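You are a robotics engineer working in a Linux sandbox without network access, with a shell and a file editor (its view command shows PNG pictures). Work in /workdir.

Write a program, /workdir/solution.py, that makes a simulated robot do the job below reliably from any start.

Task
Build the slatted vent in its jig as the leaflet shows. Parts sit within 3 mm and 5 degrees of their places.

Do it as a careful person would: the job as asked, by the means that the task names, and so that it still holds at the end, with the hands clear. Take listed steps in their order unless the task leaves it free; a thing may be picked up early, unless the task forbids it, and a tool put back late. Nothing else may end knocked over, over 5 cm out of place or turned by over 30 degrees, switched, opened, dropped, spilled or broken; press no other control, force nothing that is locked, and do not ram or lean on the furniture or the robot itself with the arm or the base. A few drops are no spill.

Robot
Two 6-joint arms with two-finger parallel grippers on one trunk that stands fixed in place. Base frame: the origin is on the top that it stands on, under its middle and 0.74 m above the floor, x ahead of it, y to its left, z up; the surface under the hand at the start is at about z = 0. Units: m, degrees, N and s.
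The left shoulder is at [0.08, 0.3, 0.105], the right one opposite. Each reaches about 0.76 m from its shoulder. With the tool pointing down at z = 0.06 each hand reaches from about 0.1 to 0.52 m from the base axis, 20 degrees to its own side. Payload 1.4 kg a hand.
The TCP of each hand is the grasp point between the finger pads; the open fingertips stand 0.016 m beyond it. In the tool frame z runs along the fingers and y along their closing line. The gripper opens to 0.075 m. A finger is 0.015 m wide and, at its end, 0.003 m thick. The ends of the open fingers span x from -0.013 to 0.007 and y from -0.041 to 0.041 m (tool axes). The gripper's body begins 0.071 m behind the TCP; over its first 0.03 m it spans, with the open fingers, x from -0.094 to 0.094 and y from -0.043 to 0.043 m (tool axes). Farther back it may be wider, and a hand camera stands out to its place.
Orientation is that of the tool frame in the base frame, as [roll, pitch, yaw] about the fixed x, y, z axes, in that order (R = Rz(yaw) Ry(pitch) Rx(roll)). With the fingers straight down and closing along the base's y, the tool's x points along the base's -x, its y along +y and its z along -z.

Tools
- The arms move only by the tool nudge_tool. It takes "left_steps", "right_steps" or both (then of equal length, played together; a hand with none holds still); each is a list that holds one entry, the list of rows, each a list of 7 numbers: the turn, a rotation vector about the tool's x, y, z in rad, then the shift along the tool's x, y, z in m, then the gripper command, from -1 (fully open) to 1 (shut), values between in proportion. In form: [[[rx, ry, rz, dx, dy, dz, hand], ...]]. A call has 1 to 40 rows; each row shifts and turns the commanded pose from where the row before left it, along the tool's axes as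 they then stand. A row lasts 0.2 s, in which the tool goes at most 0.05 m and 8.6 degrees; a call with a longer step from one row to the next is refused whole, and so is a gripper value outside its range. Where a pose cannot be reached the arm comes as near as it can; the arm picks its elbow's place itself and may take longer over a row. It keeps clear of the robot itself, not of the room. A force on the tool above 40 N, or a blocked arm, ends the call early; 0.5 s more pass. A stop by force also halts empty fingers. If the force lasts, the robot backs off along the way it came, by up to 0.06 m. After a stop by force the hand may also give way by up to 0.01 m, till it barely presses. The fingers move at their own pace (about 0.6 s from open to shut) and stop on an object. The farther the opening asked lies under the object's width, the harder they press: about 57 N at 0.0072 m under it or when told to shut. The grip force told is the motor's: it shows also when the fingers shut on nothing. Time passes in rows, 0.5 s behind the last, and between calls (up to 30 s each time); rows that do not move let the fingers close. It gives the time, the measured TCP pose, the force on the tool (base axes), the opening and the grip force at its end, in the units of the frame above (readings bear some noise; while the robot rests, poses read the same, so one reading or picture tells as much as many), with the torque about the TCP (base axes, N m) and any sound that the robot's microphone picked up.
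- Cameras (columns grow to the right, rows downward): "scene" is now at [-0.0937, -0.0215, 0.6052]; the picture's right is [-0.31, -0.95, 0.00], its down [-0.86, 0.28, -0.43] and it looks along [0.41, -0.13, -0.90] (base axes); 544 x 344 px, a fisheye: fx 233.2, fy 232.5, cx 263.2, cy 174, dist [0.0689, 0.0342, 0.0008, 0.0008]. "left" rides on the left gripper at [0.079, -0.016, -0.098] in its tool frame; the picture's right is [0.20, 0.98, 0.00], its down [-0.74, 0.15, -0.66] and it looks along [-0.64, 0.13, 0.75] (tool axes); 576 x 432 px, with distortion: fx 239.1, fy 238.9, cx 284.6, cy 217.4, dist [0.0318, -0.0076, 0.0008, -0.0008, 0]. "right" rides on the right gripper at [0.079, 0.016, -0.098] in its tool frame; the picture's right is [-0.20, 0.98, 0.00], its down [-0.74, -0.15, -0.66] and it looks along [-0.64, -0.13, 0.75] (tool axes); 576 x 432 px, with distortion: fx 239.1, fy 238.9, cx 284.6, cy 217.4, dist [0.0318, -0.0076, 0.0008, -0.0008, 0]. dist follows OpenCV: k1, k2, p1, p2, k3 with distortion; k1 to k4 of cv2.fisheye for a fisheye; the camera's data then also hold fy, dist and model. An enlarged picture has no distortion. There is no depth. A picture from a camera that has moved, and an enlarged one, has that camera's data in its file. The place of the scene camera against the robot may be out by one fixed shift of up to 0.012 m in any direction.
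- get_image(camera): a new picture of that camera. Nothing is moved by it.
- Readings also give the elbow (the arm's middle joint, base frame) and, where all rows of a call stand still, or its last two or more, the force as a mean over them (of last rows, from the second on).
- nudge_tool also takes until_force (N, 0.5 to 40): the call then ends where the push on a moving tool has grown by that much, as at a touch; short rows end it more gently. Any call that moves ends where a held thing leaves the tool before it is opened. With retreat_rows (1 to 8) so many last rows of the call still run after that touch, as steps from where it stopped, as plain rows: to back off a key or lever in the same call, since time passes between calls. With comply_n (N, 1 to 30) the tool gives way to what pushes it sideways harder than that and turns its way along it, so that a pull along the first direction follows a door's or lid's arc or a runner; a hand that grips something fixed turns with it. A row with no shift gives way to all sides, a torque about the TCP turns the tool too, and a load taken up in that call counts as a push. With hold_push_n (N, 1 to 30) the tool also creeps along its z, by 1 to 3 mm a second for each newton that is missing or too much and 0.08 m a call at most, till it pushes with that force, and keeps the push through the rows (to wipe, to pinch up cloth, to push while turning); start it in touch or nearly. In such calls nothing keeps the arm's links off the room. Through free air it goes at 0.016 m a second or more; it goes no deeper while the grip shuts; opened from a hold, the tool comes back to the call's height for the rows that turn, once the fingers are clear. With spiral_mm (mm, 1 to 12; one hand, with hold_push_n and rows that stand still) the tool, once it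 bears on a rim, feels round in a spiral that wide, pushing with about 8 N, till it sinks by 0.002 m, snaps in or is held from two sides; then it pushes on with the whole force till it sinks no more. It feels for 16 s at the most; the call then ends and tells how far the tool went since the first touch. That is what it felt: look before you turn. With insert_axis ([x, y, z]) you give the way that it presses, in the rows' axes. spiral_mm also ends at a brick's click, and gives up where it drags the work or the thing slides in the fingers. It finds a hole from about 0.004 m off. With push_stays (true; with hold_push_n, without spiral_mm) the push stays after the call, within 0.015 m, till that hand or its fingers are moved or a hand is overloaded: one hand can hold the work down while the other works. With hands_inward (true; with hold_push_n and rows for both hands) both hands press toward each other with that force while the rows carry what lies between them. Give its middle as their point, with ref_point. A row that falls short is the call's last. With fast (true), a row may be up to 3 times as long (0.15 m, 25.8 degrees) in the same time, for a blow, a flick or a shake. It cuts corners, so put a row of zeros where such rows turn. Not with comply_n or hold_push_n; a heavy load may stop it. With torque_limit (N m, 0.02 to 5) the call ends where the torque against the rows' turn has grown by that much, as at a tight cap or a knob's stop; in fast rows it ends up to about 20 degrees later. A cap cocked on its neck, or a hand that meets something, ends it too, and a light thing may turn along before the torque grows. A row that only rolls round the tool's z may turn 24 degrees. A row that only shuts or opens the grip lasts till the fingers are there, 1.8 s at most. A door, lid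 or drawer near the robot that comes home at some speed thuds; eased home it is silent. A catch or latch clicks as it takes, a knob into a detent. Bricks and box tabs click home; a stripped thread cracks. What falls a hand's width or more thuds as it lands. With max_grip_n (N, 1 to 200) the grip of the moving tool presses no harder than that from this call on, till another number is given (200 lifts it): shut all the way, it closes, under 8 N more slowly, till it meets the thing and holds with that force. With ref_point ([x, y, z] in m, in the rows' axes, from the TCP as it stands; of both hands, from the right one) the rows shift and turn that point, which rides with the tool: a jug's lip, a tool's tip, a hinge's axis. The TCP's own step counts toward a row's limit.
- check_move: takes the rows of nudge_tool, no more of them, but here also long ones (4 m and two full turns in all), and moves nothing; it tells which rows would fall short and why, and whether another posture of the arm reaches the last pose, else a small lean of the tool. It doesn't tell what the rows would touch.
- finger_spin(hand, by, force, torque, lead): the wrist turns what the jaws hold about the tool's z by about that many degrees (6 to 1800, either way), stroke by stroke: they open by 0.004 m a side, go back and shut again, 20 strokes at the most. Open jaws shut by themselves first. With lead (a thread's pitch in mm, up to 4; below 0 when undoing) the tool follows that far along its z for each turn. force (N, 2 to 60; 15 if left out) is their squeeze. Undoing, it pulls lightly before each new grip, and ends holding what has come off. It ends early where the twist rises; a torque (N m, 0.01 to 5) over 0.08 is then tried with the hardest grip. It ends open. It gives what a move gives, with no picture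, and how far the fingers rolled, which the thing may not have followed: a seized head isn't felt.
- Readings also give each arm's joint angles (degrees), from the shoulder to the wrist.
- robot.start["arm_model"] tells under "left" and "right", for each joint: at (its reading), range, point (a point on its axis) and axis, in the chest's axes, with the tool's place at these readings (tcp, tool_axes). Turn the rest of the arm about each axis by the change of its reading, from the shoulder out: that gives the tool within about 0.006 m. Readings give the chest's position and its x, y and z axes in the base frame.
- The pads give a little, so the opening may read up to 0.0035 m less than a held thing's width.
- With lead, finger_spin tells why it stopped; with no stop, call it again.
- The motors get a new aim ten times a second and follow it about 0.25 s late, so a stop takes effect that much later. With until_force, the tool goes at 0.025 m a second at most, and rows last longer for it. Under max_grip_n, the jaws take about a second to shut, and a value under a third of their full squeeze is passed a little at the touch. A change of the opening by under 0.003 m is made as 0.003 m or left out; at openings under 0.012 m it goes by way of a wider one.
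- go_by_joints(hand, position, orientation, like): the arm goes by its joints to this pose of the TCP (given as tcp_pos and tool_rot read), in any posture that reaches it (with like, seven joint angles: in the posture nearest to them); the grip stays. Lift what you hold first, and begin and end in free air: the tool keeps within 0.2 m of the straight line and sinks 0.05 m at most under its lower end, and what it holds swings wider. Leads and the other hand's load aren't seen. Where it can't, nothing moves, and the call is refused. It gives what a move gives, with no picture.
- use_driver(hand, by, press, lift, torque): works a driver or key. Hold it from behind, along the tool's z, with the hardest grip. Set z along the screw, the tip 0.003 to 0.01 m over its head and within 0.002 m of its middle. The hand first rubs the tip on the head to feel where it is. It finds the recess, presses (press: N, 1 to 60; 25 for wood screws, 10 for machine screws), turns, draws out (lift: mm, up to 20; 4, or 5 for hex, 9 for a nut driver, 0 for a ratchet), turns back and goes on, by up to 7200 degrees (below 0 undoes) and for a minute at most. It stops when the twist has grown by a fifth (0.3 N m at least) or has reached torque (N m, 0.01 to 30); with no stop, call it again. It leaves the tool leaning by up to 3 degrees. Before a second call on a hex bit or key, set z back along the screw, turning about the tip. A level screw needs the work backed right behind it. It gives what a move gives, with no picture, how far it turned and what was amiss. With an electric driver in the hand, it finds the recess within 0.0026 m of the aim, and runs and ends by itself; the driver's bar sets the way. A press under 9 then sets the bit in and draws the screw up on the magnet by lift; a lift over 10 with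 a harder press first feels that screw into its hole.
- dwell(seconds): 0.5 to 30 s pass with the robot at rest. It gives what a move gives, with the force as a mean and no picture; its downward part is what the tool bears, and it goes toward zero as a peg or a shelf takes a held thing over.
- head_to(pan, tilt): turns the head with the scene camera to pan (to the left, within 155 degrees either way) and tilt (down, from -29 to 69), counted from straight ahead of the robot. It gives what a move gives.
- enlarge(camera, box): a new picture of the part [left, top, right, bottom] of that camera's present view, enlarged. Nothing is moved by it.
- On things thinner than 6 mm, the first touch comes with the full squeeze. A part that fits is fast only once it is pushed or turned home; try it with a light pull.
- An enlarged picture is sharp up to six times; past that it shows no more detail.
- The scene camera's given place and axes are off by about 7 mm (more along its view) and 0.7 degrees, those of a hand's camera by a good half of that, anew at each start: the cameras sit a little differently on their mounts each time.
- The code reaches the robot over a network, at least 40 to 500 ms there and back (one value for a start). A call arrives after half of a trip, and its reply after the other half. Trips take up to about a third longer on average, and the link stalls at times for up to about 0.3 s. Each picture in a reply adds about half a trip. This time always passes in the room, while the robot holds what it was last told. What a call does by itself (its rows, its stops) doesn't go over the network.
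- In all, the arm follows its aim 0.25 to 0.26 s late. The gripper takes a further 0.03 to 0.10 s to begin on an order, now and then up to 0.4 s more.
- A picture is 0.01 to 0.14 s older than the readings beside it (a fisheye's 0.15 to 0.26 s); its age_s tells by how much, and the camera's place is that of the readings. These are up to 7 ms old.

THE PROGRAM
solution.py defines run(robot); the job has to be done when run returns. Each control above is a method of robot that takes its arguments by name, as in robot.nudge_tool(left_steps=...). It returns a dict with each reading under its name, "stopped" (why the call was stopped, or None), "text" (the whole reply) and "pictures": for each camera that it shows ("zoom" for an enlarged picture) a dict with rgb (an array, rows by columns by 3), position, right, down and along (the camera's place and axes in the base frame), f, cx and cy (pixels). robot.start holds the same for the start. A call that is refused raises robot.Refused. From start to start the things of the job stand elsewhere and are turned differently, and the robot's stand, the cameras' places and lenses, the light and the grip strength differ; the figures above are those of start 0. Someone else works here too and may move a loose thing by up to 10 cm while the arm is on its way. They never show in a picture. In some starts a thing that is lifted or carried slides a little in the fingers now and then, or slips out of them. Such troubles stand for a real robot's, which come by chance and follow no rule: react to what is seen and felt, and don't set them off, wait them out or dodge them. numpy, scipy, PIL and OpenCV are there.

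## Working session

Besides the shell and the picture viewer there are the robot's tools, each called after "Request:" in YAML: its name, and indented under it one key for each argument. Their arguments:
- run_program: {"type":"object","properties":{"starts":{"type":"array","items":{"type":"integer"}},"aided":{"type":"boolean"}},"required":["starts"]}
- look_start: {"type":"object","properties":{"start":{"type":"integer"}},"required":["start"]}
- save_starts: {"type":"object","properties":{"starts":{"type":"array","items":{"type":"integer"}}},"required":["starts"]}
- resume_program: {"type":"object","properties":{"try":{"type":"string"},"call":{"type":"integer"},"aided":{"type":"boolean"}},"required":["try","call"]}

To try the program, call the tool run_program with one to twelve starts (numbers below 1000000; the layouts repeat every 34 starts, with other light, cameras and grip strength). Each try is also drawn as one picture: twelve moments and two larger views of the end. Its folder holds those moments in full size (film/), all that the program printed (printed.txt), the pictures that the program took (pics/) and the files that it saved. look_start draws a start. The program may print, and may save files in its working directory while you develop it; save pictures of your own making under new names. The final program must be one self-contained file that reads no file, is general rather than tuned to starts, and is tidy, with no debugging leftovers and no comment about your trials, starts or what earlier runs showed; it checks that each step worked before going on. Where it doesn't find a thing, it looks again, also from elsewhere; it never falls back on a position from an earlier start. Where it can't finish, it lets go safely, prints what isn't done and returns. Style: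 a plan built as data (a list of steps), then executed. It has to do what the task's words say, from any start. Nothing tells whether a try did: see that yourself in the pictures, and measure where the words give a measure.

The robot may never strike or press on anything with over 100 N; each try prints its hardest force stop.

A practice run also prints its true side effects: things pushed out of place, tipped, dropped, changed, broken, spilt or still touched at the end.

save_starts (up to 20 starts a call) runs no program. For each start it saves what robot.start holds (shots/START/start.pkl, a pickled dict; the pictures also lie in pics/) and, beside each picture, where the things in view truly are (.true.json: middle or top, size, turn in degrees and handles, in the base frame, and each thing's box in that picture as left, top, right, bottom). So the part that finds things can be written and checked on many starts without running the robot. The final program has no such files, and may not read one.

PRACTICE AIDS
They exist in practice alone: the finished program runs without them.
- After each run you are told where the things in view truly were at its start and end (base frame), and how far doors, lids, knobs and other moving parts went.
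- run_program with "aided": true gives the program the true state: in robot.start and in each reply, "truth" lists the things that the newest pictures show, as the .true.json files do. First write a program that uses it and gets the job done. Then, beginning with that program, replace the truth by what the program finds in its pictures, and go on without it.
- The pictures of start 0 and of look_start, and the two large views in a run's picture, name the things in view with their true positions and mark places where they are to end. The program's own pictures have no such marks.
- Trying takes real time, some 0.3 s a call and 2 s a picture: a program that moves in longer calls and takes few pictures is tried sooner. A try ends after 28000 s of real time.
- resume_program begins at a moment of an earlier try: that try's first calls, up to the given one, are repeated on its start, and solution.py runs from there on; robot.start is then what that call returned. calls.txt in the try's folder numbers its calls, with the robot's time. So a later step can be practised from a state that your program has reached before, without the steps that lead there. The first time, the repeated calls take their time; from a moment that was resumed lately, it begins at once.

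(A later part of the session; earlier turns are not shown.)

```bash
cd /workdir && cp -r src src_v3 && wc -l src/*.py && ls && cat src/j_do.py
```

```text
   197 src/a_geom.py
   136 src/b_parts.py
     9 src/build.py
   297 src/c_see.py
    61 src/d_kin.py
   178 src/debug.py
    65 src/dev.py
   252 src/e_arm.py
     4 src/ed.py
   254 src/f_find.py
    58 src/g_plan.py
   246 src/h_bench.py
   405 src/i_grip.py
   360 src/j_do.py
    21 src/kin0.py
    14 src/mont.py
    49 src/sim0.py
     7 src/truth.py
    16 src/x8.py
    23 src/x9.py
    45 src/xl2.py
    44 src/xlib.py
  2741 total
ev
lg
lg2
pics
runs
shots
sm
solution.py
src
src_v1
src_v2
src_v3
start0


# ---------------------------------------------------------------- working a held part into its seat

class Seating:
    """Brings the part that an arm holds from above its seat down into it."""

    GAP = 7 * MM
    PUSHES = ((2, None), (4, None), (5, "shift"), (6, "wiggle"), (5, "shift"), (8, "wiggle"), (7, "shift"), (10, "wiggle"))

    def __init__(self, bench, step, stand):
        self.bench, self.step, self.stand, self.arm, self.part = bench, step, stand, stand.arm, stand.arm.held
        way_out = bench.way_out(step)
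        self.axis, self.slide = unit(way_out), np.linalg.norm(way_out)
        heights = apply(bench.seat(step) @ stand.twin, self.part.shape.corners) @ self.axis
        self.lowest = self.part.shape.corners[heights < heights.min() + 0.3 * MM]

    def underside(self):
        """The corners of the part that go in first, in the tool's frame."""
        return apply(self.part.T, self.lowest)

    def tool(self, way=pose()):
        return self.bench.seat(self.step) @ way @ self.stand.twin @ inv(self.part.T)

    def tool_out(self, out, aside=0):
        return shifted(self.tool(), self.axis * out + aside)

    def entry(self):
        return self.tool(self.step.way_in[0])

    def look(self):
        self.bench.watch_load(self.arm, apply(self.entry(), self.underside()))

    def still_out(self):
        corners = self.underside()
        return (apply(self.arm.tool.T, corners) - apply(self.tool(), corners))[:, 2].max() / self.axis[2]

    def has_entered(self):
        return self.still_out() < self.slide - 2.2 * MM

    def wiggle(self, size, aside=0):
        arm = self.arm
        arm.wiggle(arm.landing(self.tool_out(self.still_out(), aside), self.underside(), arm.SHOULDER | arm.FINE)[0], size)

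    def enter(self):
        """Sets the part on the mouth of its guides and works it in; tells whether it has entered."""
        arm = self.arm
        arm.go([arm.raised(arm.joints_for(self.entry()), self.GAP)], pace=0.01)
        arm.settle(arm.landing(self.entry(), self.underside(), arm.SHOULDER | arm.FINE)[0], arm.FINE)
        shoulder = arm.aim(self.look, self.entry, self.underside, self.step.kind.play * MM / 2)
        arm.way_back = self.axis
        arm.lower(shoulder + 7 * MM / arm.lever(arm.joints))
        if len(self.step.way_in) > 1:
            arm.follow([arm.joints_for(self.tool(way)) for way in self.step.way_in[1:]], pace=0.002)
        self.look()
        for size in (0.7, 1.3):
            if not self.has_entered():
                self.wiggle(size)
                arm.lower(arm.joints[1] + 2 * MM / arm.lever(arm.joints))
                self.look()
        return self.has_entered()

    def push_home(self):
        """Pushes the part home, or nearly. Where one end hangs, it eases off and shifts the part towards the other."""
        arm, short = self.arm, self.stand.short
        for count, (push, remedy) in enumerate(self.PUSHES):
            aside = self.bench.jig.T[:3, :3] @ self.step.nestle
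            if remedy == "shift":
                along = self.part.world[:3, 0]
                aside += 2.5 * MM * along * (-np.sign(along[2]) if abs(along[2]) > 0.6 * DEG else (-1) ** (count // 2))
                arm.relax()
            if remedy == "shift" or (count == 0 and aside.any()):
                arm.follow(arm.line(self.tool_out(self.still_out() + 0.7 * MM, aside)), pace=0.002)
            arm.follow(arm.line(self.tool_out(short - push * MM, aside)), pace=0.005)
            if remedy == "wiggle":
                self.wiggle(0.7, aside)
            self.look()
            if self.still_out() < 1.2 * short + 2.5 * MM:
                return True
        return self.still_out() < short + 7.5 * MM

    def back_out(self):
        self.arm.follow(self.arm.line(self.tool_out(self.slide + 3 * MM)), pace=0.004)
        self.arm.way_back = None

    def run(self):
        for _ in range(4):
            if self.enter() and self.push_home():
                return
            self.back_out()
        raise Setback(f"the {self.step.name} does not go in")


# ---------------------------------------------------------------- doing the job

class Builder:
    """Carries out the steps of the plan, and sets right what goes wrong."""

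    # Places of the left hand from the jig (x, y, z, heading, least lean); the right hand's are their mirror images.
    BEARINGS = ((0, 0.1, 0.17, -20, 18), (0.02, 0.04, 0.12, -70, 18))
    LOOKOUTS = ((0.11, 0.2, 0.12, -90, 0), (-0.04, 0.18, 0.13, -90, 0), (0.04, 0.28, 0.13, 0, 0), (-0.03, 0.33, 0.13, 70, 0))
    TURNS_FOR_A_STEP = 14

    def __init__(self, robot):
        self.troubles = (Setback, robot.Refused, np.linalg.LinAlgError)
        self.arms = [Arm(robot, hand) for hand in HANDS]
        self.bench = Bench(robot, self.arms)
        self.planner = Planner(self.bench)
        self.turns = Counter()

    def prepare(self):
        for arm in self.arms:
            arm.calibrate_camera()
            arm.go([arm.raised(arm.joints, 0.1), arm.parked])
            arm.fall_in_step()
        self.bench.find_jig()
        for arm, place in itertools.product(self.arms, self.BEARINGS):
            self.look_from(arm, *place)

    # -- getting about

    def travel(self, arm, goal):
        if goal is None:
            raise Setback(f"the {arm.hand} arm has no room above its goal")
        arm.go(self.planner.route(arm, goal), pace=0.03 if arm.held else 0.04)

    def withdraw(self, arm, distance):
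        """Takes the hand back the way it came in, and a little up."""
        tool = shifted(arm.tool.T, arm.way_back * distance)
        line = arm.line(tool) if room_of(arm.joints_for(tool)) > DEG else [arm.raised(arm.joints, distance)]
        rise = lifted(arm, tool, 0.015, arm.opening, self.planner.obstacles())
        arm.way_back = None
        arm.follow(line + [arm.raised(line[-1], 0.015) if rise is None else rise], pace=0.008)

    def park(self, but=None):
        for arm in sorted(self.arms, key=lambda arm: arm.held is not None):
            if arm is not but and not arm.is_parked:
                self.travel(arm, arm.parked)
            if arm is not but and not arm.in_step:
                arm.fall_in_step()

    def look_from(self, arm, x, y, z, heading, least_lean):
        """Takes the hand to a place, if it can get there, and looks; tells whether it did."""
        side = np.sign(ARM_BASE[arm.hand][1])
        for lean in range(least_lean, 31, 6):
            tool = pointing_down(apply(self.bench.jig.T, (x, side * y, z)), side * heading, lean)
            if reach_cost(arm, tool) < np.inf and arm.clearance(arm.joints_for(tool), arm.opening, self.planner.obstacles()) > 0.01:
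                self.park(but=arm)
                self.travel(arm, arm.joints_for(tool))
                self.bench.look(arm)
                return True
        return False

    def search(self):
        """Looks over the bench with the scene camera and then, while parts are missing, with the hands' cameras."""
        self.park()
        self.bench.survey()
        for arm, place in itertools.product(self.arms, self.LOOKOUTS):
            if any(self.bench.missing(kind) > 0 for kind in KIT) and self.look_from(arm, *place):
                self.bench.survey_by_hand(arm)

    def approach(self, part, stand, sink=0.0):
        """Steers the fingers by sight to their stand at a part, from above."""
        arm = stand.arm
        tips = FINGERTIP + box(both(0.015), both(stand.opening / 2), [0])

        def tool():
            return tilted(part.world @ stand.hold.tool, stand.tilt)

        def look():
            support, count = self.bench.look(arm).support(part)
            if part in self.bench.loose and part.parent is None and count >= 15 and support < 0.3:
                self.bench.forget(part)
                raise Setback(f"the {part.name} is not where it was")
            if self.bench.has_changed:
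                raise Setback("a part has been moved")

        self.park(but=arm)
        arm.asked_opening = stand.opening
        self.travel(arm, lifted(arm, tool(), LIFT, stand.opening, self.planner.obstacles()))
        look()
        arm.go([arm.raised(arm.joints_for(tool()), part.kind.grip_depth * MM + 0.012)])
        shoulder = arm.aim(look, tool, lambda: tips, 1.5 * MM)
        arm.way_back = UP
        for _ in range(3):
            arm.lower(shoulder + sink / arm.lever(arm.joints))
            look()
            shoulder = arm.landing(tool(), tips, arm.SHOULDER)[0][1]
            if (shoulder - arm.joints[1]) * arm.lever(arm.joints) < 1.5 * MM - sink:
                break

    @staticmethod
    def close_on(part, stand):
        stand.arm.set_opening(0)
        return -4 * MM < stand.arm.opening - width_in(part.kind, stand.hold.tool) < 2.5 * MM

    @staticmethod
    def let_go(arm, opening):
        """Opens the fingers without strain in the arm."""
        arm.relax()
        arm.set_opening(opening)
        arm.held = None

    # -- the legs of a way

    def pick(self, part, stand):
        arm, is_thin = stand.arm, part.shape.size_in(part.world)[2] < 0.01
        part.T = part.T @ stand.twin
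        self.approach(part, stand, sink=2 * MM * is_thin)
        if not self.close_on(part, stand):
            self.bench.forget(part)
            raise Setback(f"the fingers did not close on the {part.name}")
        self.bench.loose.remove(part)
        self.bench.take(arm, part)
        self.bench.watch_load(arm)
        obstacles, start = self.planner.obstacles(), arm.tool.T.copy()
        rise = [lifted(arm, start, height, arm.opening, obstacles) for height in (0.008, 0.016, 0.03, 0.05, LIFT)]
        arm.follow([joints for joints in rise if joints is not None] or [arm.raised(arm.joints, LIFT)], pace=0.012)
        arm.way_back = None
        self.bench.watch_load(arm)

    def seat(self, step, stand):
        arm, part, bench = stand.arm, stand.arm.held, self.bench
        seating = Seating(bench, step, stand)
        self.park(but=arm)
        self.travel(arm, lifted(arm, seating.entry(), LIFT / 2, arm.opening, self.planner.obstacles()))
        bench.watch_load(arm)
        seating.run()
        self.let_go(arm, stand.opening)
        part.attach(None, spread(1, 1))
        if step.name in STEPS:
            bench.seated[step.name] = part
        else:
            part.T = bench.seat(step) @ stand.twin
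            part.cov, part.was_missed = on_a_top(part.T, 2, 1, 0.05), False
            bench.loose.append(part)
        self.withdraw(arm, (part.kind.grip_depth + 8) * MM)
        if step.name in STEPS:
            bench.check_seated(arm, step)
        else:
            bench.look(arm)

    def hand_over(self, place, giver, stand):
        arm, part, bench = stand.arm, giver.held, self.bench
        hold, clear = stand.twin @ stand.hold.tool, (part.kind.grip_depth + 14) * MM
        self.travel(giver, giver.joints_for(place @ inv(part.T)))
        bench.watch_load(giver)
        grip, grip_cov = part.T, part.cov
        part.is_adrift, part.cov = True, grip_cov + spread_from(grip, giver.tool.cov) + spread(3, 1.5)
        arm.asked_opening = stand.opening
        self.travel(arm, arm.joints_for(drawn_back(part.world @ hold, Planner.RUN_UP)))
        arm.way_back = -arm.tool.T[:3, 2]
        for back in (clear, clear, clear / 2, 0, 0):
            support, count = bench.look(arm).support(part)
            if support < 0.3 or not giver.has_load:
                raise Setback(f"the {part.name} is not to be seen in the {giver.hand} hand")
            arm.follow(arm.line(drawn_back(part.world @ hold, back)), pace=0.005)
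        bench.look(arm)
        if not self.close_on(part, stand):
            raise Setback(f"the fingers did not close on the {part.name}")
        part.T = part.T @ stand.twin
        bench.take(arm, part)
        arm.way_back, giver.way_back = None, -giver.tool.T[:3, 2]
        self.let_go(giver, giver.opening + 0.02)
        self.withdraw(giver, Planner.RUN_UP)
        bench.watch_load(arm)

    def push(self, part, stand, shift):
        arm, bench = stand.arm, self.bench
        step = next((STEPS[name] for name, seated in bench.seated.items() if seated is part), None)
        self.approach(part, stand)
        arm.follow(arm.line(shifted(arm.tool.T, shift)), pace=0.005)
        if step:
            part.presses += 1
            arm.wiggle(arm.joints, 0.5)
        else:
            part.T, bench.has_changed = shifted(part.T, shift - unit(shift) * 0.01), True
        arm.way_back = unit(2 * UP - unit(shift))
        self.withdraw(arm, 0.025)
        if step:
            bench.check_seated(arm, step)

    def carry_out(self, way):
        actions = {Pick: self.pick, Seat: self.seat, HandOver: self.hand_over, Push: self.push}
        try:
            for leg in way.legs:
                actions[type(leg)](*leg)
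        except Setback:
            self.planner.distrust(way)
            raise

    # -- after a setback

    def free_hands(self):
        """Draws the hands back, puts down what they hold, and parks them."""
        for arm in self.arms:
            if not arm.is_parked:
                arm.relax()
            if arm.has_load:
                arm.held.is_adrift = False
            else:
                arm.held = None
                arm.set_opening(max(arm.opening + 10 * MM, arm.asked_opening) if arm.asked_opening == 0 else arm.asked_opening)
            if arm.way_back is not None:
                self.withdraw(arm, 0.06 if arm.held else 0.035)
        for arm in self.arms:
            if arm.held:
                self.carry_out(self.planner.way_to_rest(arm))
        self.park()

    def recover(self, step):
        """Frees the hands, and finds out anew where everything is."""
        self.free_hands()
        self.bench.check_frame()
        self.bench.find_in_seat(step, Bench.CLEARLY_THERE)
        self.search()
        self.bench.find_in_seat(step, Bench.CLEARLY_ABSENT / 2)

    # -- the steps

    def undone(self):
        return [step for step in PLAN if not self.bench.is_home(step)]

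    def advance(self, step):
        """Brings a part to the step's seat, or nearer to it."""
        bench, part = self.bench, self.bench.seated.get(step.name)
        if part and part.presses >= 3:
            bench.loose.append(bench.seated.pop(step.name))
            part.presses, part.is_adrift = 0, True
        if bench.has_changed or bench.missing(step.kind) > 0:
            self.search()
        self.carry_out(self.planner.way_for(step))
        if not self.undone():
            self.park()
            bench.check_frame()

    def attempt(self, action, *arguments):
        """Tells whether the action went through without a setback."""
        try:
            action(*arguments)
            return True
        except self.troubles as trouble:
            print(f"Setback: {trouble}.")
            return False

    def build(self):
        """Works at the first step that is not done, till all are done or one has had all its turns."""
        while (steps := self.undone()) and self.turns[steps[0].name] < self.TURNS_FOR_A_STEP:
            self.turns[steps[0].name] += 1
            if not self.attempt(self.advance, steps[0]):
                any(self.attempt(self.recover, steps[0]) for _ in range(3))


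def run(robot):
    builder = Builder(robot)
    if builder.attempt(builder.prepare) or builder.bench.jig:
        builder.build()
        any(builder.attempt(builder.free_hands) for _ in range(3))
    undone = ", ".join(step.name for step in builder.undone())
    print(f"Not done: {undone}." if undone else "The vent is built.")
```

```bash
cd /workdir && cat src/g_plan.py
```

```text
# ---------------------------------------------------------------- the plan

# A step seats one part; its figures are in the jig's axes, in mm and degrees.
#   home     the part's place
#   way_out  leads from there to where the part first meets its guides
#   way_in   shifts and tilts from home: where the part is set on, and how it is then worked in
#   nestle   the side to which it is held while it goes home, so as to leave room for later parts
#   anchors  points on earlier parts that take it
Step = namedtuple("Step", "name kind home way_out way_in nestle anchors")
LEVEL = (0, 0, 0)


def step(name, kind, place, facing, way_out, anchors=(), way_in=None, nestle=(0, 0, 0)):
    poses = [inv(facing) @ step_pose(np.r_[np.array(shift) * MM, np.array(tilt) * DEG]) @ facing
             for shift, tilt in way_in or [(way_out, LEVEL)]]
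    return Step(name, kind, pose(np.array(place) * MM) @ facing, np.array(way_out) * MM, poses, np.array(nestle) * MM,
                [(host, np.array(point) * MM) for host, point in anchors])


ALONG, ACROSS, SLANT = rot("z", -90), pose(), rot("x", 45)
SIDES = {"near": -1, "far": 1}
ENDS = {"left": 1, "right": -1}
UP_THE_SLANT = unit((0, -1, 1))
CORNER_FIRST = [((0, -2.5, 10.4), (-1.5, -4, 0)), ((-4, 2, 6), (-1.5, -4, 0)), ((-1.5, 1.5, -2), LEVEL)]
DOWN_THE_SLANT = [(UP_THE_SLANT * SLAT_SLIDE, LEVEL), (UP_THE_SLANT * (SLAT_SLIDE - 12), LEVEL)]


def on_jambs(y):
    return [(f"{side} jamb", (sign * JAMB_X, y, FRAME_TOP)) for side, sign in SIDES.items()]


def on_dowels(sides, ends):
    return [(f"{side} {end} dowel", (SIDES[side] * JAMB_X, ENDS[end] * DOWEL_Y, FRAME_TOP + 11))
            for side in sides for end in ends]


PLAN = (
    [step(kind.name, kind, (sign * JAMB_X, 0, 35), ALONG, (0, 0, JIG_TOP - GROOVE_FLOOR), way_in=CORNER_FIRST)
     for kind, sign in ((NEAR_JAMB, -1), (FAR_JAMB, 1))]
    + [step(f"{end} end board", BOARD, (0, sign * BOARD_Y, 35), ACROSS, (0, 0, 46), on_jambs(sign * BOARD_Y))
       for end, sign in ENDS.items()]
    + [step(f"slat {k + 1}", SLAT, (0, mouth + 19.7, 38.3), SLANT, UP_THE_SLANT * SLAT_SLIDE, on_jambs(mouth),
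            way_in=DOWN_THE_SLANT) for k, mouth in enumerate(SLAT_MOUTHS)]
    + [step(f"{side} {end} dowel", DOWEL, (x * JAMB_X, y * DOWEL_Y, FRAME_TOP + 19 - DOWEL_SLIDE), ACROSS,
            (0, 0, DOWEL_SLIDE), [(f"{side} jamb", (x * JAMB_X, y * DOWEL_Y, FRAME_TOP))])
       for end, y in ENDS.items() for side, x in SIDES.items()]
    + [step(f"{side} long facing", LONG_FACING, (sign * JAMB_X, 0, FRAME_TOP + 6), ALONG, (0, 0, 38 - DOWEL_SLIDE),
            on_dowels([side], ENDS), nestle=(sign * 2, 0, 0)) for side, sign in SIDES.items()]
    + [step(f"{end} short facing", SHORT_FACING, (0, sign * DOWEL_Y, FRAME_TOP + 6), ACROSS, (0, 0, 32 - DOWEL_SLIDE),
            on_dowels(SIDES, [end]), nestle=(0, sign * 3, 0)) for end, sign in ENDS.items()])
STEPS = {entry.name: entry for entry in PLAN}


def interim_step(kind, home, drop):
    """A step that lets a part down by `drop` into a place outside the frame."""
    return Step(f"{kind.name} to be put aside", kind, home, drop * UP, [inv(home) @ shifted(home, drop * UP)], 0 * UP, [])
```

```bash
cd /workdir && cat src/h_bench.py src/e_arm.py
```

```text
# ---------------------------------------------------------------- what is known of the bench

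class Bench:
    """The fixtures, the loose and the seated parts, and the looks that keep their poses true."""

    HEAD_ANGLES = ((0, 57), (-12, 62), (12, 52))
    SURVEY_STRIPS = (-0.52, -0.18, 0.1, 0.4)
    CLEARLY_ABSENT, CLEARLY_THERE = -4, 3

    def __init__(self, robot, arms):
        self.robot, self.arms = robot, arms
        self.fixtures = [Body("stand", shape, pose(), exact=False) for shape in STAND]
        self.loose, self.seated, self.mistaken = [], {}, []
        self.jig = self.scene = self.lens = None
        self.has_changed = False

    def things(self):
        return self.fixtures + self.loose + list(self.seated.values())

    def bodies(self):
        return self.things() + [body for arm in self.arms for body in arm.bodies + [arm.held] if body]

    def missing(self, kind):
        return kind.count - sum(getattr(body, "kind", None) is kind for body in self.bodies())

    def forget(self, part):
        """Notes that a loose part is not where it was thought to be."""
        self.loose.remove(part)
        part.attach(None, part.cov)
        self.mistaken.append(part)

    def seat(self, step):
        """Where the step's part belongs, given how the parts that take it have come to lie."""
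        home = self.jig.T @ step.home
        if not step.anchors:
            return home
        planned = np.array([apply(self.jig.T, point) for _, point in step.anchors])
        actual = np.array([apply(self.seated[host].world @ inv(STEPS[host].home), point) for host, point in step.anchors])
        (a, b), (c, d) = (planned[-1] - planned[0])[:2], (actual[-1] - actual[0])[:2]
        twist = rot("z", np.arctan2(a * d - b * c, a * c + b * d) / DEG)
        return pose(actual.mean(0) * (1, 1, 0)) @ twist @ pose(-planned.mean(0) * (1, 1, 0)) @ home

    def way_out(self, step):
        return self.jig.T[:3, :3] @ step.way_out

    def is_home(self, step):
        part = self.seated.get(step.name)
        return part is not None and part.stand_out < (3 if part.presses < 3 else 4.5) * MM

    def free_places(self, kind):
        """The poses at which the kind's holder, if it has one, can take a part."""
        places = [fixture.T @ place for holder in HOLDERS for fixture in self.fixtures for place in holder.places
                  if holder.kind is kind and fixture.name == holder.name]
        return [T for T in places if all(apart(T, part.world)[0] > 0.015 for part in self.loose)]

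    def presence(self, part, views):
        """How much better the views are explained with the part than without it."""
        others = [body for body in self.bodies() if body is not part]
        around = [thing for thing in self.things() if thing.exact and thing is not part]
        return (Fit(views, around + [part], others + [part], []).run((3,)).evidence()
                - Fit(views, around, others, []).run((3,)).evidence())

    # -- with the scene camera

    def zoom(self, points, margin=0.0):
        """An enlarged scene view that holds the given points."""
        points = (points[:, None] + box(both(margin), both(margin), [0])).reshape(-1, 3)
        pixels = project(self.lens, apply(inv(self.scene.T), points))
        size = np.array(self.lens["rgb"].shape[1::-1])
        low = np.clip(pixels.min(0), 0, size - 20)
        high = np.clip(pixels.max(0), low + 20, size)
        picture = self.robot.enlarge(camera="scene", box=[int(edge) for edge in (*low, *high)])
        return View(picture["pictures"]["zoom"], self.scene)

    def _overview(self):
        views = [self.zoom(box((0.12, 0.6), (y - 0.19, y + 0.19), (0, 0.05))) for y in self.SURVEY_STRIPS]
        return Survey(views, self.mistaken)

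    def find_jig(self):
        """Turns the head to the bench, from one angle after another till it finds the jig."""
        for pan, tilt in self.HEAD_ANGLES:
            self.robot.head_to(pan=pan, tilt=tilt)
            self.robot.dwell(seconds=0.5)
            self.lens = self.robot.get_image(camera="scene")["pictures"]["scene"]
            self.scene = Frame(camera_pose(self.lens), cov=spread((6, 6, 8), 0.8))
            survey = self._overview()
            found = survey.find_fixture("jig", JIG, [], camera=self.scene)
            if found:
                self.jig, self.scene.cov = found[0], spread(0.3, 0.03)
                survey.keep_to_bench(self.jig)
                found += [Body("shelf", shape, pose(), self.jig, exact=False) for shape in SHELVES]
                self.fixtures += [body for body in found + [survey.find_leaflet(self.jig)] if body]
                return self.find_missing(survey, may_have_fallen=False)
        raise Setback("the jig is not to be seen")

    def survey(self):
        """Looks over the whole bench: forgets the parts that have gone, and searches for them."""
        survey = self._overview()
        survey.keep_to_bench(self.jig)
        self.has_changed = False
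        self.loose = [part for part in self.loose if part.parent or self._still_there(survey, part)]
        self.find_missing(survey)

    def _still_there(self, survey, part):
        others = [thing for thing in self.things() if thing is not part]
        fit = Fit(survey.views, [part], self.bodies(), [part]).run((6, 4))
        fit.undo()
        return fit.support()[0] > 0.36 and survey.fills(part, others)

    def find_missing(self, survey, may_have_fallen=True):
        """Searches a survey for the holders and the parts whose places are not known."""
        offered = [holder.kind for holder in HOLDERS]
        for kind in sorted(KIT, key=lambda kind: kind in offered):
            if kind in offered:
                self._find_holder(survey, HOLDERS[offered.index(kind)])
            while self.missing(kind) > 0 and (part := survey.find_part(kind, self.bodies(), may_have_fallen)):
                self.loose.append(part)

    def _find_holder(self, survey, holder):
        fixture = next((body for body in self.fixtures if body.name == holder.name), None)
        if fixture is None:
            found = survey.find_fixture(holder.name, holder.shape, self.bodies(), holder) or []
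            self.fixtures += found[:1]
            parts = found[1:]
        elif self.missing(holder.kind) > 0:
            views = [self.zoom(fixture.corners(), 0.02)]
            parts = [Part(holder.kind, inv(fixture.T) @ T, fixture) for T in self.free_places(holder.kind)]
            parts = [part for part in parts if self.presence(part, views) > self.CLEARLY_THERE]
        else:
            parts = []
        for part in parts[:self.missing(holder.kind)]:
            part.cov = spread((0.4, 0.3, 0.05), (0.8, 0.8 if part.kind is DOWEL else 0.05, 0.2))
            self.loose.append(part)

    def check_frame(self):
        """Forgets the seated parts that have left their seats."""
        views, parts = [self.zoom(apply(self.jig.T, box(both(0.11), both(0.175), (0, 0.08))))], list(self.seated.values())
        Fit(views, [self.jig] + parts, self.bodies(), [self.scene] + parts).run((5, 3))
        for name, part in list(self.seated.items()):
            if self.presence(part, views) < 3 * self.CLEARLY_ABSENT:
                print(f"The {name} has left its seat.")
                del self.seated[name]

    def find_in_seat(self, step, least):
        """Counts a missing part as seated if its presence in the step's guides is above `least`."""
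        if step.name not in self.seated and self.missing(step.kind) > 0:
            part = Part(step.kind, shifted(self.seat(step), self.way_out(step) * 0.8))
            if self._fit_in_guides(part, step, [self.zoom(part.corners(), 0.04)]) > least:
                self.seated[step.name] = part

    def _fit_in_guides(self, part, step, views):
        """Fits a part somewhere between where it is thought to be and the step's seat; gives its presence there."""
        home, axis = self.seat(step), unit(self.way_out(step))
        home = min((home @ twin for twin in step.kind.twins), key=lambda T: apart(T, part.T)[1])
        farthest = max((part.T[:3, 3] - home[:3, 3]) @ axis, 0)
        bodies, scores = [body for body in self.bodies() if body is not part] + [part], []
        for T in [part.T] + [shifted(home, axis * out) for out in np.arange(0, farthest + 4 * MM, 4 * MM)]:
            part.T, part.cov = T, spread(0.7, 0.5)
            Fit(views, [part], bodies, [part]).run((5, 3))
            scores.append((self.presence(part, views), part.T))
        presence, part.T = max(scores, key=lambda entry: entry[0])
        part.cov, part.stand_out = spread(0.3, 0.15), ((part.corners() - apply(home, part.shape.corners)) @ axis).max()
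        return presence

    # -- with a hand's camera

    def look(self, arm, near=None):
        """Fits the hand's pose, what it holds and the things round it; the scene camera helps at the points `near`."""
        views, bodies, eye = [arm.view()], self.bodies(), arm.camera.world[:3, 3]
        offered = [other.held for other in self.arms if other.held and other.held.is_adrift]
        watched = [thing for thing in self.things() + offered if thing.exact
                   and np.linalg.norm(thing.corners() - eye, axis=1).min() < 0.4]
        adrift = [thing for thing in watched if getattr(thing, "is_adrift", False)]
        doubt = np.sqrt(np.trace(arm.tool.cov[:3, :3])) / 0.12 + np.sqrt(np.trace(arm.tool.cov[3:, 3:]))
        reach = int(np.clip(2.5 * doubt * views[0].lens["f"], 12, 50))
        Fit(views, [thing for thing in watched if thing not in adrift], bodies, [arm.tool]).run((reach, 6), search=True)
        if near is not None:
            views.append(self.zoom(near, 0.035))
        for part in adrift:
            Fit(views, [part], bodies, [part]).run((20, 6), search=True)
        held = [arm.held] if arm.held else []
        if held:
            self._follow_load(arm.held, views, bodies)
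        movable = [thing for thing in watched if thing is not self.jig] + held + [self.scene] * (len(views) - 1)
        fit = Fit(views, watched + held, bodies, [arm.tool] + movable).run((5, 3))
        arm.tool.cov = fit.cov_of(arm.tool)
        arm.learn()
        for part in self.loose:
            support, count = fit.support(part)
            if part.parent is None and count >= 40 and support < 0.3 and not part.was_missed:
                self.has_changed = part.was_missed = True
        return fit

    def survey_by_hand(self, arm):
        survey = Survey([arm.plain_view()], self.mistaken)
        survey.keep_to_bench(self.jig)
        self.find_missing(survey)

    @staticmethod
    def _follow_load(part, views, bodies):
        """Puts a held part where it was gripped or last slid to, unless the views clearly show a new slide."""
        def evidence_at(T):
            part.T = T
            return Fit(views, [part], bodies, [part]).run((5,)).evidence()

        evidence, grip = max(((evidence_at(T), T) for T in part.grips), key=lambda entry: entry[0])
        cov, sideways = part.cov, min(5, part.shape.high[0] / MM / 2)
        part.T, part.cov = grip, cov + spread_from(pose(-FINGERTIP) @ grip, spread((sideways, 0, 5), (0, 4, 0)))
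        slid = Fit(views, [part], bodies, [part]).run((24, 8, 5), search=True)
        if slid.support()[0] > 0.38 and slid.evidence() > evidence + 0.1 * abs(evidence) + 3:
            grip = step_pose(step_between(pose(), part.T @ inv(grip)) * (1, 0, 1, 0, 1, 0)) @ grip
            part.grips[1:] = [grip]
        part.T, part.cov = grip, cov

    def watch_load(self, arm, near=None):
        """Looks, and makes sure that the part is still in the fingers."""
        if not arm.has_load:
            raise Setback(f"the {arm.held.name} has slipped out")
        return self.look(arm, near)

    @staticmethod
    def take(arm, part):
        """Notes that the fingers have closed on the part, which puts it midway between their pads."""
        part.attach(arm.tool, None)
        normal = max(part.T[:3, 1:3].T, key=lambda axis: abs(axis[1]))
        square = pose(FINGERTIP) @ pose(rotation=turn(np.cross(normal, (0, np.sign(normal[1]), 0)))) @ pose(-FINGERTIP)
        part.T = square @ part.T
        part.T[1, 3] = 0
        lengthwise = np.clip(part.shape.high[0] / MM / 70, 0.8, 1.6)
        doubt = spread((lengthwise, 0.3, 0.7), (0.4, 0.6, 0.3))
        part.cov = spread_from(pose(-FINGERTIP) @ part.T, doubt)
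        part.grips, part.is_adrift, arm.held = [part.T], False, part

    def check_seated(self, arm, step):
        """Makes sure that a part which has been let go is in its seat, and finds how far it still stands out."""
        part = self.seated[step.name]
        released = part.T
        part.T = min((self.seat(step) @ twin for twin in step.kind.twins), key=lambda T: apart(T, released)[1])
        part.cov = spread(0.7, 0.5)
        views = self.look(arm, part.corners()).views
        part.T = released
        if self._fit_in_guides(part, step, views) < self.CLEARLY_ABSENT:
            del self.seated[step.name]
            raise Setback(f"the {step.name} is not in its seat")


# ---------------------------------------------------------------- one arm

class Setback(Exception):
    """A move or a check did not go as planned."""


class Arm:
    """An arm, with what has been learnt of its sag and of the errors of its readings.

    The readings are off by two angles a joint (a lasting one and one that changes with posture) and by
    a shift of the base. A Kalman filter takes these from the hand camera's fits.
    """

    ERROR_SPREAD = np.r_[np.full(6, 2.0 * DEG), np.full(6, 0.3 * DEG), np.array([10, 10, 2]) * MM]
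    BACKLASH = np.array([0.12, 0.08, 0.08, 0.08, 0.1, 0.06]) * DEG
    FRICTION = np.array([0.35, 1.2, 0.7, 0.6, 0.6, 0.6]) * DEG
    PARKED = np.array([115, 12, 92, 62, 0, 0]) * DEG
    ALL = np.ones(6, bool)
    FINE = np.array([True, False, False, True, True, True])
    SHOULDER = np.array([False, True, False, False, False, False])

    def __init__(self, robot, hand):
        self.robot, self.hand = robot, hand
        self.parked = self.PARKED * ([1, 1, 1, 1, 1, 1] if hand == "left" else [-1, 1, 1, 1, 1, 1])
        self.errors, self.error_cov = np.zeros(15), np.diag(self.ERROR_SPREAD ** 2)
        self.sag = np.zeros(6)
        read = self._pose_in(robot.start)
        self.joints = solve_joints(hand, read)
        self.command, self.in_step = self.joints.copy(), False
        self.asked_opening = FULL_OPENING
        self.tool = Frame(read)
        self.camera = Frame(inv(read) @ camera_pose(robot.start["pictures"][hand]), self.tool, spread((3, 3, 5), 0.5))
        self.fingers = [Body("finger", shape, pose(), self.tool, exact=False) for shape in FINGERS[hand]]
        self.links = [Body("link", shape, pose(), exact=False) for shape in LINK_SHAPES]
        rigid = [PALM, camera_shape(self.camera.T)]
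        self.bodies = self.fingers + self.links + [Body("hand", shape, pose(), self.tool, exact=False) for shape in rigid]
        self.held, self.way_back, self.rigid = None, None, rigid
        skins = [shape.points[::2] for shape in FINGERS[hand] + rigid]
        self.skin = np.vstack(skins)
        self.skin_spread = np.repeat([[0, -0.5, 0], [0, 0.5, 0], [0, 0, 0], [0, 0, 0]], list(map(len, skins)), axis=0)
        self.skin_margin = 2 * MM + 0.035 * np.linalg.norm(self.skin - FINGERTIP, axis=1)
        self._take(robot.start)

    # -- where the arm truly is

    def _pose_in(self, reply):
        angles = reply[self.hand + "_tool_rot"]
        return pose(reply[self.hand + "_tcp_pos"], Rotation.from_euler("xyz", angles, degrees=True).as_matrix())

    def _take(self, reply):
        self.opening = reply[self.hand + "_width"]
        for finger, side in zip(self.fingers, (-1, 1)):
            finger.T = pose((0, side * self.opening / 2, 0))
        self._track(self._pose_in(reply))

    def _track(self, read):
        joints = solve_joints(self.hand, read)
        kept = np.ones(15)
        kept[6:12] = np.exp(-np.linalg.norm(joints - self.joints) / (90 * DEG))
        self.errors *= kept
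        self.error_cov = self.error_cov * np.outer(kept, kept) + np.diag((1 - kept ** 2) * self.ERROR_SPREAD ** 2)
        self.joints = joints
        self._place_bodies()

    def _place_bodies(self):
        self.tool.T = self.pose_at(self.joints)
        for body, T in zip(self.links, link_poses(self.hand, self.joints + self.offsets)):
            body.T = T
        turns = jacobian_of(self.hand, self.joints + self.offsets)
        self._effect = np.c_[turns, turns, np.r_[self.tool.T[:3, :3].T, np.zeros((3, 3))]]
        self.tool.cov = (self._effect @ self.error_cov @ self._effect.T + (turns * self.BACKLASH ** 2) @ turns.T
                         + spread(0.3, 0.05))
        self._expected = self.tool.T.copy(), self.tool.cov.copy()

    @property
    def offsets(self):
        return self.errors[:6] + self.errors[6:12]

    def pose_at(self, joints):
        """The tool's true pose when the joints read as given."""
        return shifted(tool_pose(self.hand, joints + self.offsets), self.errors[12:])

    def joints_for(self, T):
        """What the joints read when the tool is truly at T."""
        return solve_joints(self.hand, shifted(T, -self.errors[12:])) - self.offsets

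    def learn(self):
        """Takes over the pose and covariance that a fit has left in the tool's frame."""
        T, cov = self._expected
        gain = self.error_cov @ self._effect.T @ np.linalg.inv(cov)
        self.errors += gain @ step_between(T, self.tool.T)
        self.error_cov -= gain @ (cov - self.tool.cov) @ gain.T
        self.errors[6:12] += self.joints_for(self.tool.T) - self.joints
        self._place_bodies()

    def view(self):
        return View(self.robot.get_image(camera=self.hand)["pictures"][self.hand], self.camera)

    def plain_view(self):
        """A view from the hand's camera without the distortion of its lens."""
        picture = self.robot.enlarge(camera=self.hand, box=[0, 0, *self.robot.start["pictures"][self.hand]["rgb"].shape[1::-1]])
        return View(picture["pictures"]["zoom"], self.camera)

    def calibrate_camera(self):
        """Finds how the camera sits on the hand from the look of the fingers at three openings."""
        for finger in self.fingers:
            finger.exact = True
        for opening in (FULL_OPENING, 0.04, 0.016):
            self.set_opening(opening)
            Fit([self.view()], self.fingers, self.bodies, [self.camera]).run((16, 6), search=True).keep()
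        for finger in self.fingers:
            finger.exact = False

    def clearance(self, joints, opening, obstacles):
        """How far hand and arm keep from the obstacles at these readings, beyond their safety margins."""
        *links, tool = [shifted(T, self.errors[12:]) for T in link_poses(self.hand, joints + self.offsets)]
        hand = obstacles.distances(apply(tool, self.skin + self.skin_spread * opening)) - self.skin_margin
        arm = obstacles.distances(np.vstack([apply(links[k], LINK_SHAPES[k].points) for k in (2, 3)])) - 8 * MM
        return min(hand.min(), arm.min())

    def gap_to(self, other, T, opening, other_opening):
        """How far this hand keeps from the other one, whose tool is at T in this tool's frame."""
        points = apply(T, other.skin + other.skin_spread * other_opening)
        fingers = [shape.depth(points - (0, side * opening / 2, 0)) for shape, side in zip(FINGERS[self.hand], (-1, 1))]
        return (np.min(fingers + [shape.depth(points) for shape in self.rigid], axis=0) - other.skin_margin).min()

    @property
    def is_parked(self):
        return np.abs(self.joints - self.parked).max() < 6 * DEG

    @property
    def has_load(self):
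        return self.held is not None and self.opening > self.held.shape.size_in(self.held.grips[0])[1] - 4 * MM

    # -- moving

    def send(self, commands):
        """Commands the given joint angles, one set to a row."""
        grip = float(np.clip(1 - 2 * self.asked_opening / FULL_OPENING, -1, 1))
        rows, last = [], self.command
        for joints in np.clip(commands, JOINT_LOW, JOINT_HIGH):
            A, B = tool_pose(self.hand, last), tool_pose(self.hand, joints)
            count = int((np.array(apart(A, B)) / (0.048, 8.4 * DEG)).max()) + 1
            poses = [blend(A, B, k / count) for k in range(count + 1)]
            rows += [[*np.roll(step_between(P, Q), 3).tolist(), grip] for P, Q in zip(poses, poses[1:])]
            last = joints
        for first in range(0, len(rows), 40):
            reply = self.robot.nudge_tool(**{self.hand + "_steps": [rows[first:first + 40]]})
            self._take(reply)
            if reply["stopped"]:
                self.command, self.in_step = self.joints - self.sag, False
                raise Setback(f"the {self.hand} arm was stopped ({reply['stopped']})")
        self.command = last

    def _ramp(self, path, pace):
        """Commands that lead through the given readings, ahead by each joint's friction; pace is m a row."""
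        path = np.array([self.joints] + list(path))
        lengths = [max(np.linalg.norm(self.pose_at(a)[:3, 3] - self.pose_at(b)[:3, 3]), 0.2 * np.abs(a - b).max())
                   for a, b in zip(path, path[1:])]
        marks = np.r_[0, np.cumsum(lengths)]
        share = np.linspace(0, 1, int(1.2 * marks[-1] / pace) + 2)
        along = marks[-1] * (share - 0.25 * np.sin(2 * np.pi * share) / (2 * np.pi))
        aims = np.array([np.interp(along, marks, column) for column in path.T]).T
        way, commands = np.zeros(6), []
        for before, aim in zip(aims, aims[1:]):
            way = np.clip(way + (aim - before) / (0.3 * DEG), -1, 1)
            commands.append(aim - self.sag + way * self.FRICTION)
        return commands

    def follow(self, path, pace):
        """Keeps close to a path, as is needed among or against other things."""
        commands = self._ramp(path, pace)
        self.send(commands + commands[-1:] * 2 + [path[-1] - self.sag])

    def go(self, path, pace=0.025):
        """Goes along a path through free air, and settles on its end."""
        self.settle(path[-1], self.ALL, self._ramp(path[:-1] + [path[-1] - DEG], pace))

    def settle(self, joints, free, lead_in=None):
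        """Brings the free joints onto the given readings, always from below, for so they stop most evenly."""
        commands = [np.where(free, joints - self.sag + way * self.FRICTION + back * DEG, self.command)
                    for way, back in ((-1, -1), (-1, -1), (1, -0.5), (1, 0), (1, 0), (0, 0))]
        self.send(lead_in + commands[1:] if lead_in else commands)
        trust = np.where(self.FINE, 0.3, 0.6) if lead_in else 0.7 * free
        self.sag += trust * np.clip(self.joints - joints, -DEG, DEG)

    def line(self, T, start=None):
        """The joint readings along a straight way of the tool to T."""
        start = self.tool.T if start is None else start
        count = int(np.ceil(apart(start, T)[0] / 0.012)) + 1
        return [self.joints_for(blend(start, T, (k + 1) / count)) for k in range(count)]

    def relax(self):
        """Commands the joints to stay where they are, so that the hand no longer presses."""
        self.send([self.joints - self.sag] * 2)

    def landing(self, T, points, free):
        """The readings that bring the tool's given points nearest over their places at T, with the free joints alone."""
        wanted = apply(T, points)

        def misses(change):
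            there = self.pose_at(self.joints + change * free)
            gaps = apply(there, points) - wanted
            level = gaps[:, 2].mean()
            return np.r_[(gaps * (1, 1, 0.12)).ravel() / np.sqrt(len(points)), level,
                         0.01 * step_between(there, T)[3:], 1e-3 * change] / MM

        joints = self.joints + least_squares(misses, np.zeros(6), method="lm", x_scale=DEG, xtol=1e-4).x * free
        return joints, np.linalg.norm((apply(self.pose_at(joints), points) - wanted)[:, :2], axis=1).max()

    def aim(self, look, tool, points, tolerance):
        """Steers by sight till the shoulder alone would bring the hand to tool(); gives its reading there."""
        for turns_left in range(5, -1, -1):
            look()
            joints, miss = self.landing(tool(), points(), self.SHOULDER)
            if miss < tolerance or not turns_left:
                return joints[1]
            self.settle(self.landing(tool(), points(), self.SHOULDER | self.FINE)[0], self.FINE)

    def lower(self, shoulder, pace=0.003):
        """Lowers the tool with the shoulder joint alone, towards the given reading."""
        start = max(self.command[1], self.joints[1] - self.sag[1] + self.FRICTION[1])
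        count = int(abs(shoulder - self.joints[1]) * self.lever(self.joints) / pace) + 2
        angles = np.linspace(start, start + shoulder - self.joints[1], count)
        self.send([np.where(self.SHOULDER, angle, self.command) for angle in np.r_[angles, angles[-1], angles[-1]]])

    def lever(self, joints):
        """How far the tool sinks for each radian of the shoulder joint."""
        return -self.pose_at(joints)[2, :3] @ jacobian_of(self.hand, joints + self.offsets)[:3, 1]

    def raised(self, joints, height):
        """The readings after the shoulder alone has raised the tool by about that height."""
        return joints - self.SHOULDER * height / self.lever(joints)

    def wiggle(self, joints, size):
        """Swings the wrist about the given readings, by up to that many degrees beyond its friction."""
        phase = np.linspace(0, 1, 25)[:, None]
        swing = np.sqrt(np.sin(np.pi * phase).clip(0)) * np.sin(2 * np.pi * phase * [0, 0, 0, 4, 5, 3])
        middle = np.where(self.FINE, joints - self.sag, self.command)
        self.send(middle + swing * (self.FRICTION + size * DEG))

    def set_opening(self, opening):
        self.asked_opening = min(opening, FULL_OPENING)
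        self.send([self.command] * 3)

    def fall_in_step(self):
        """Shakes the friction out of the joints, so that they read as they are commanded."""
        swing = np.array([0.8, 1.8, 1.3, 1.2, 1.2, 1.1]) * DEG
        self.send([self.command + swing * (-1) ** k * (1.3 - k / 22) for k in range(24)] + [self.command] * 3)
        self.command, self.sag, self.in_step = self.joints.copy(), np.zeros(6), True
```

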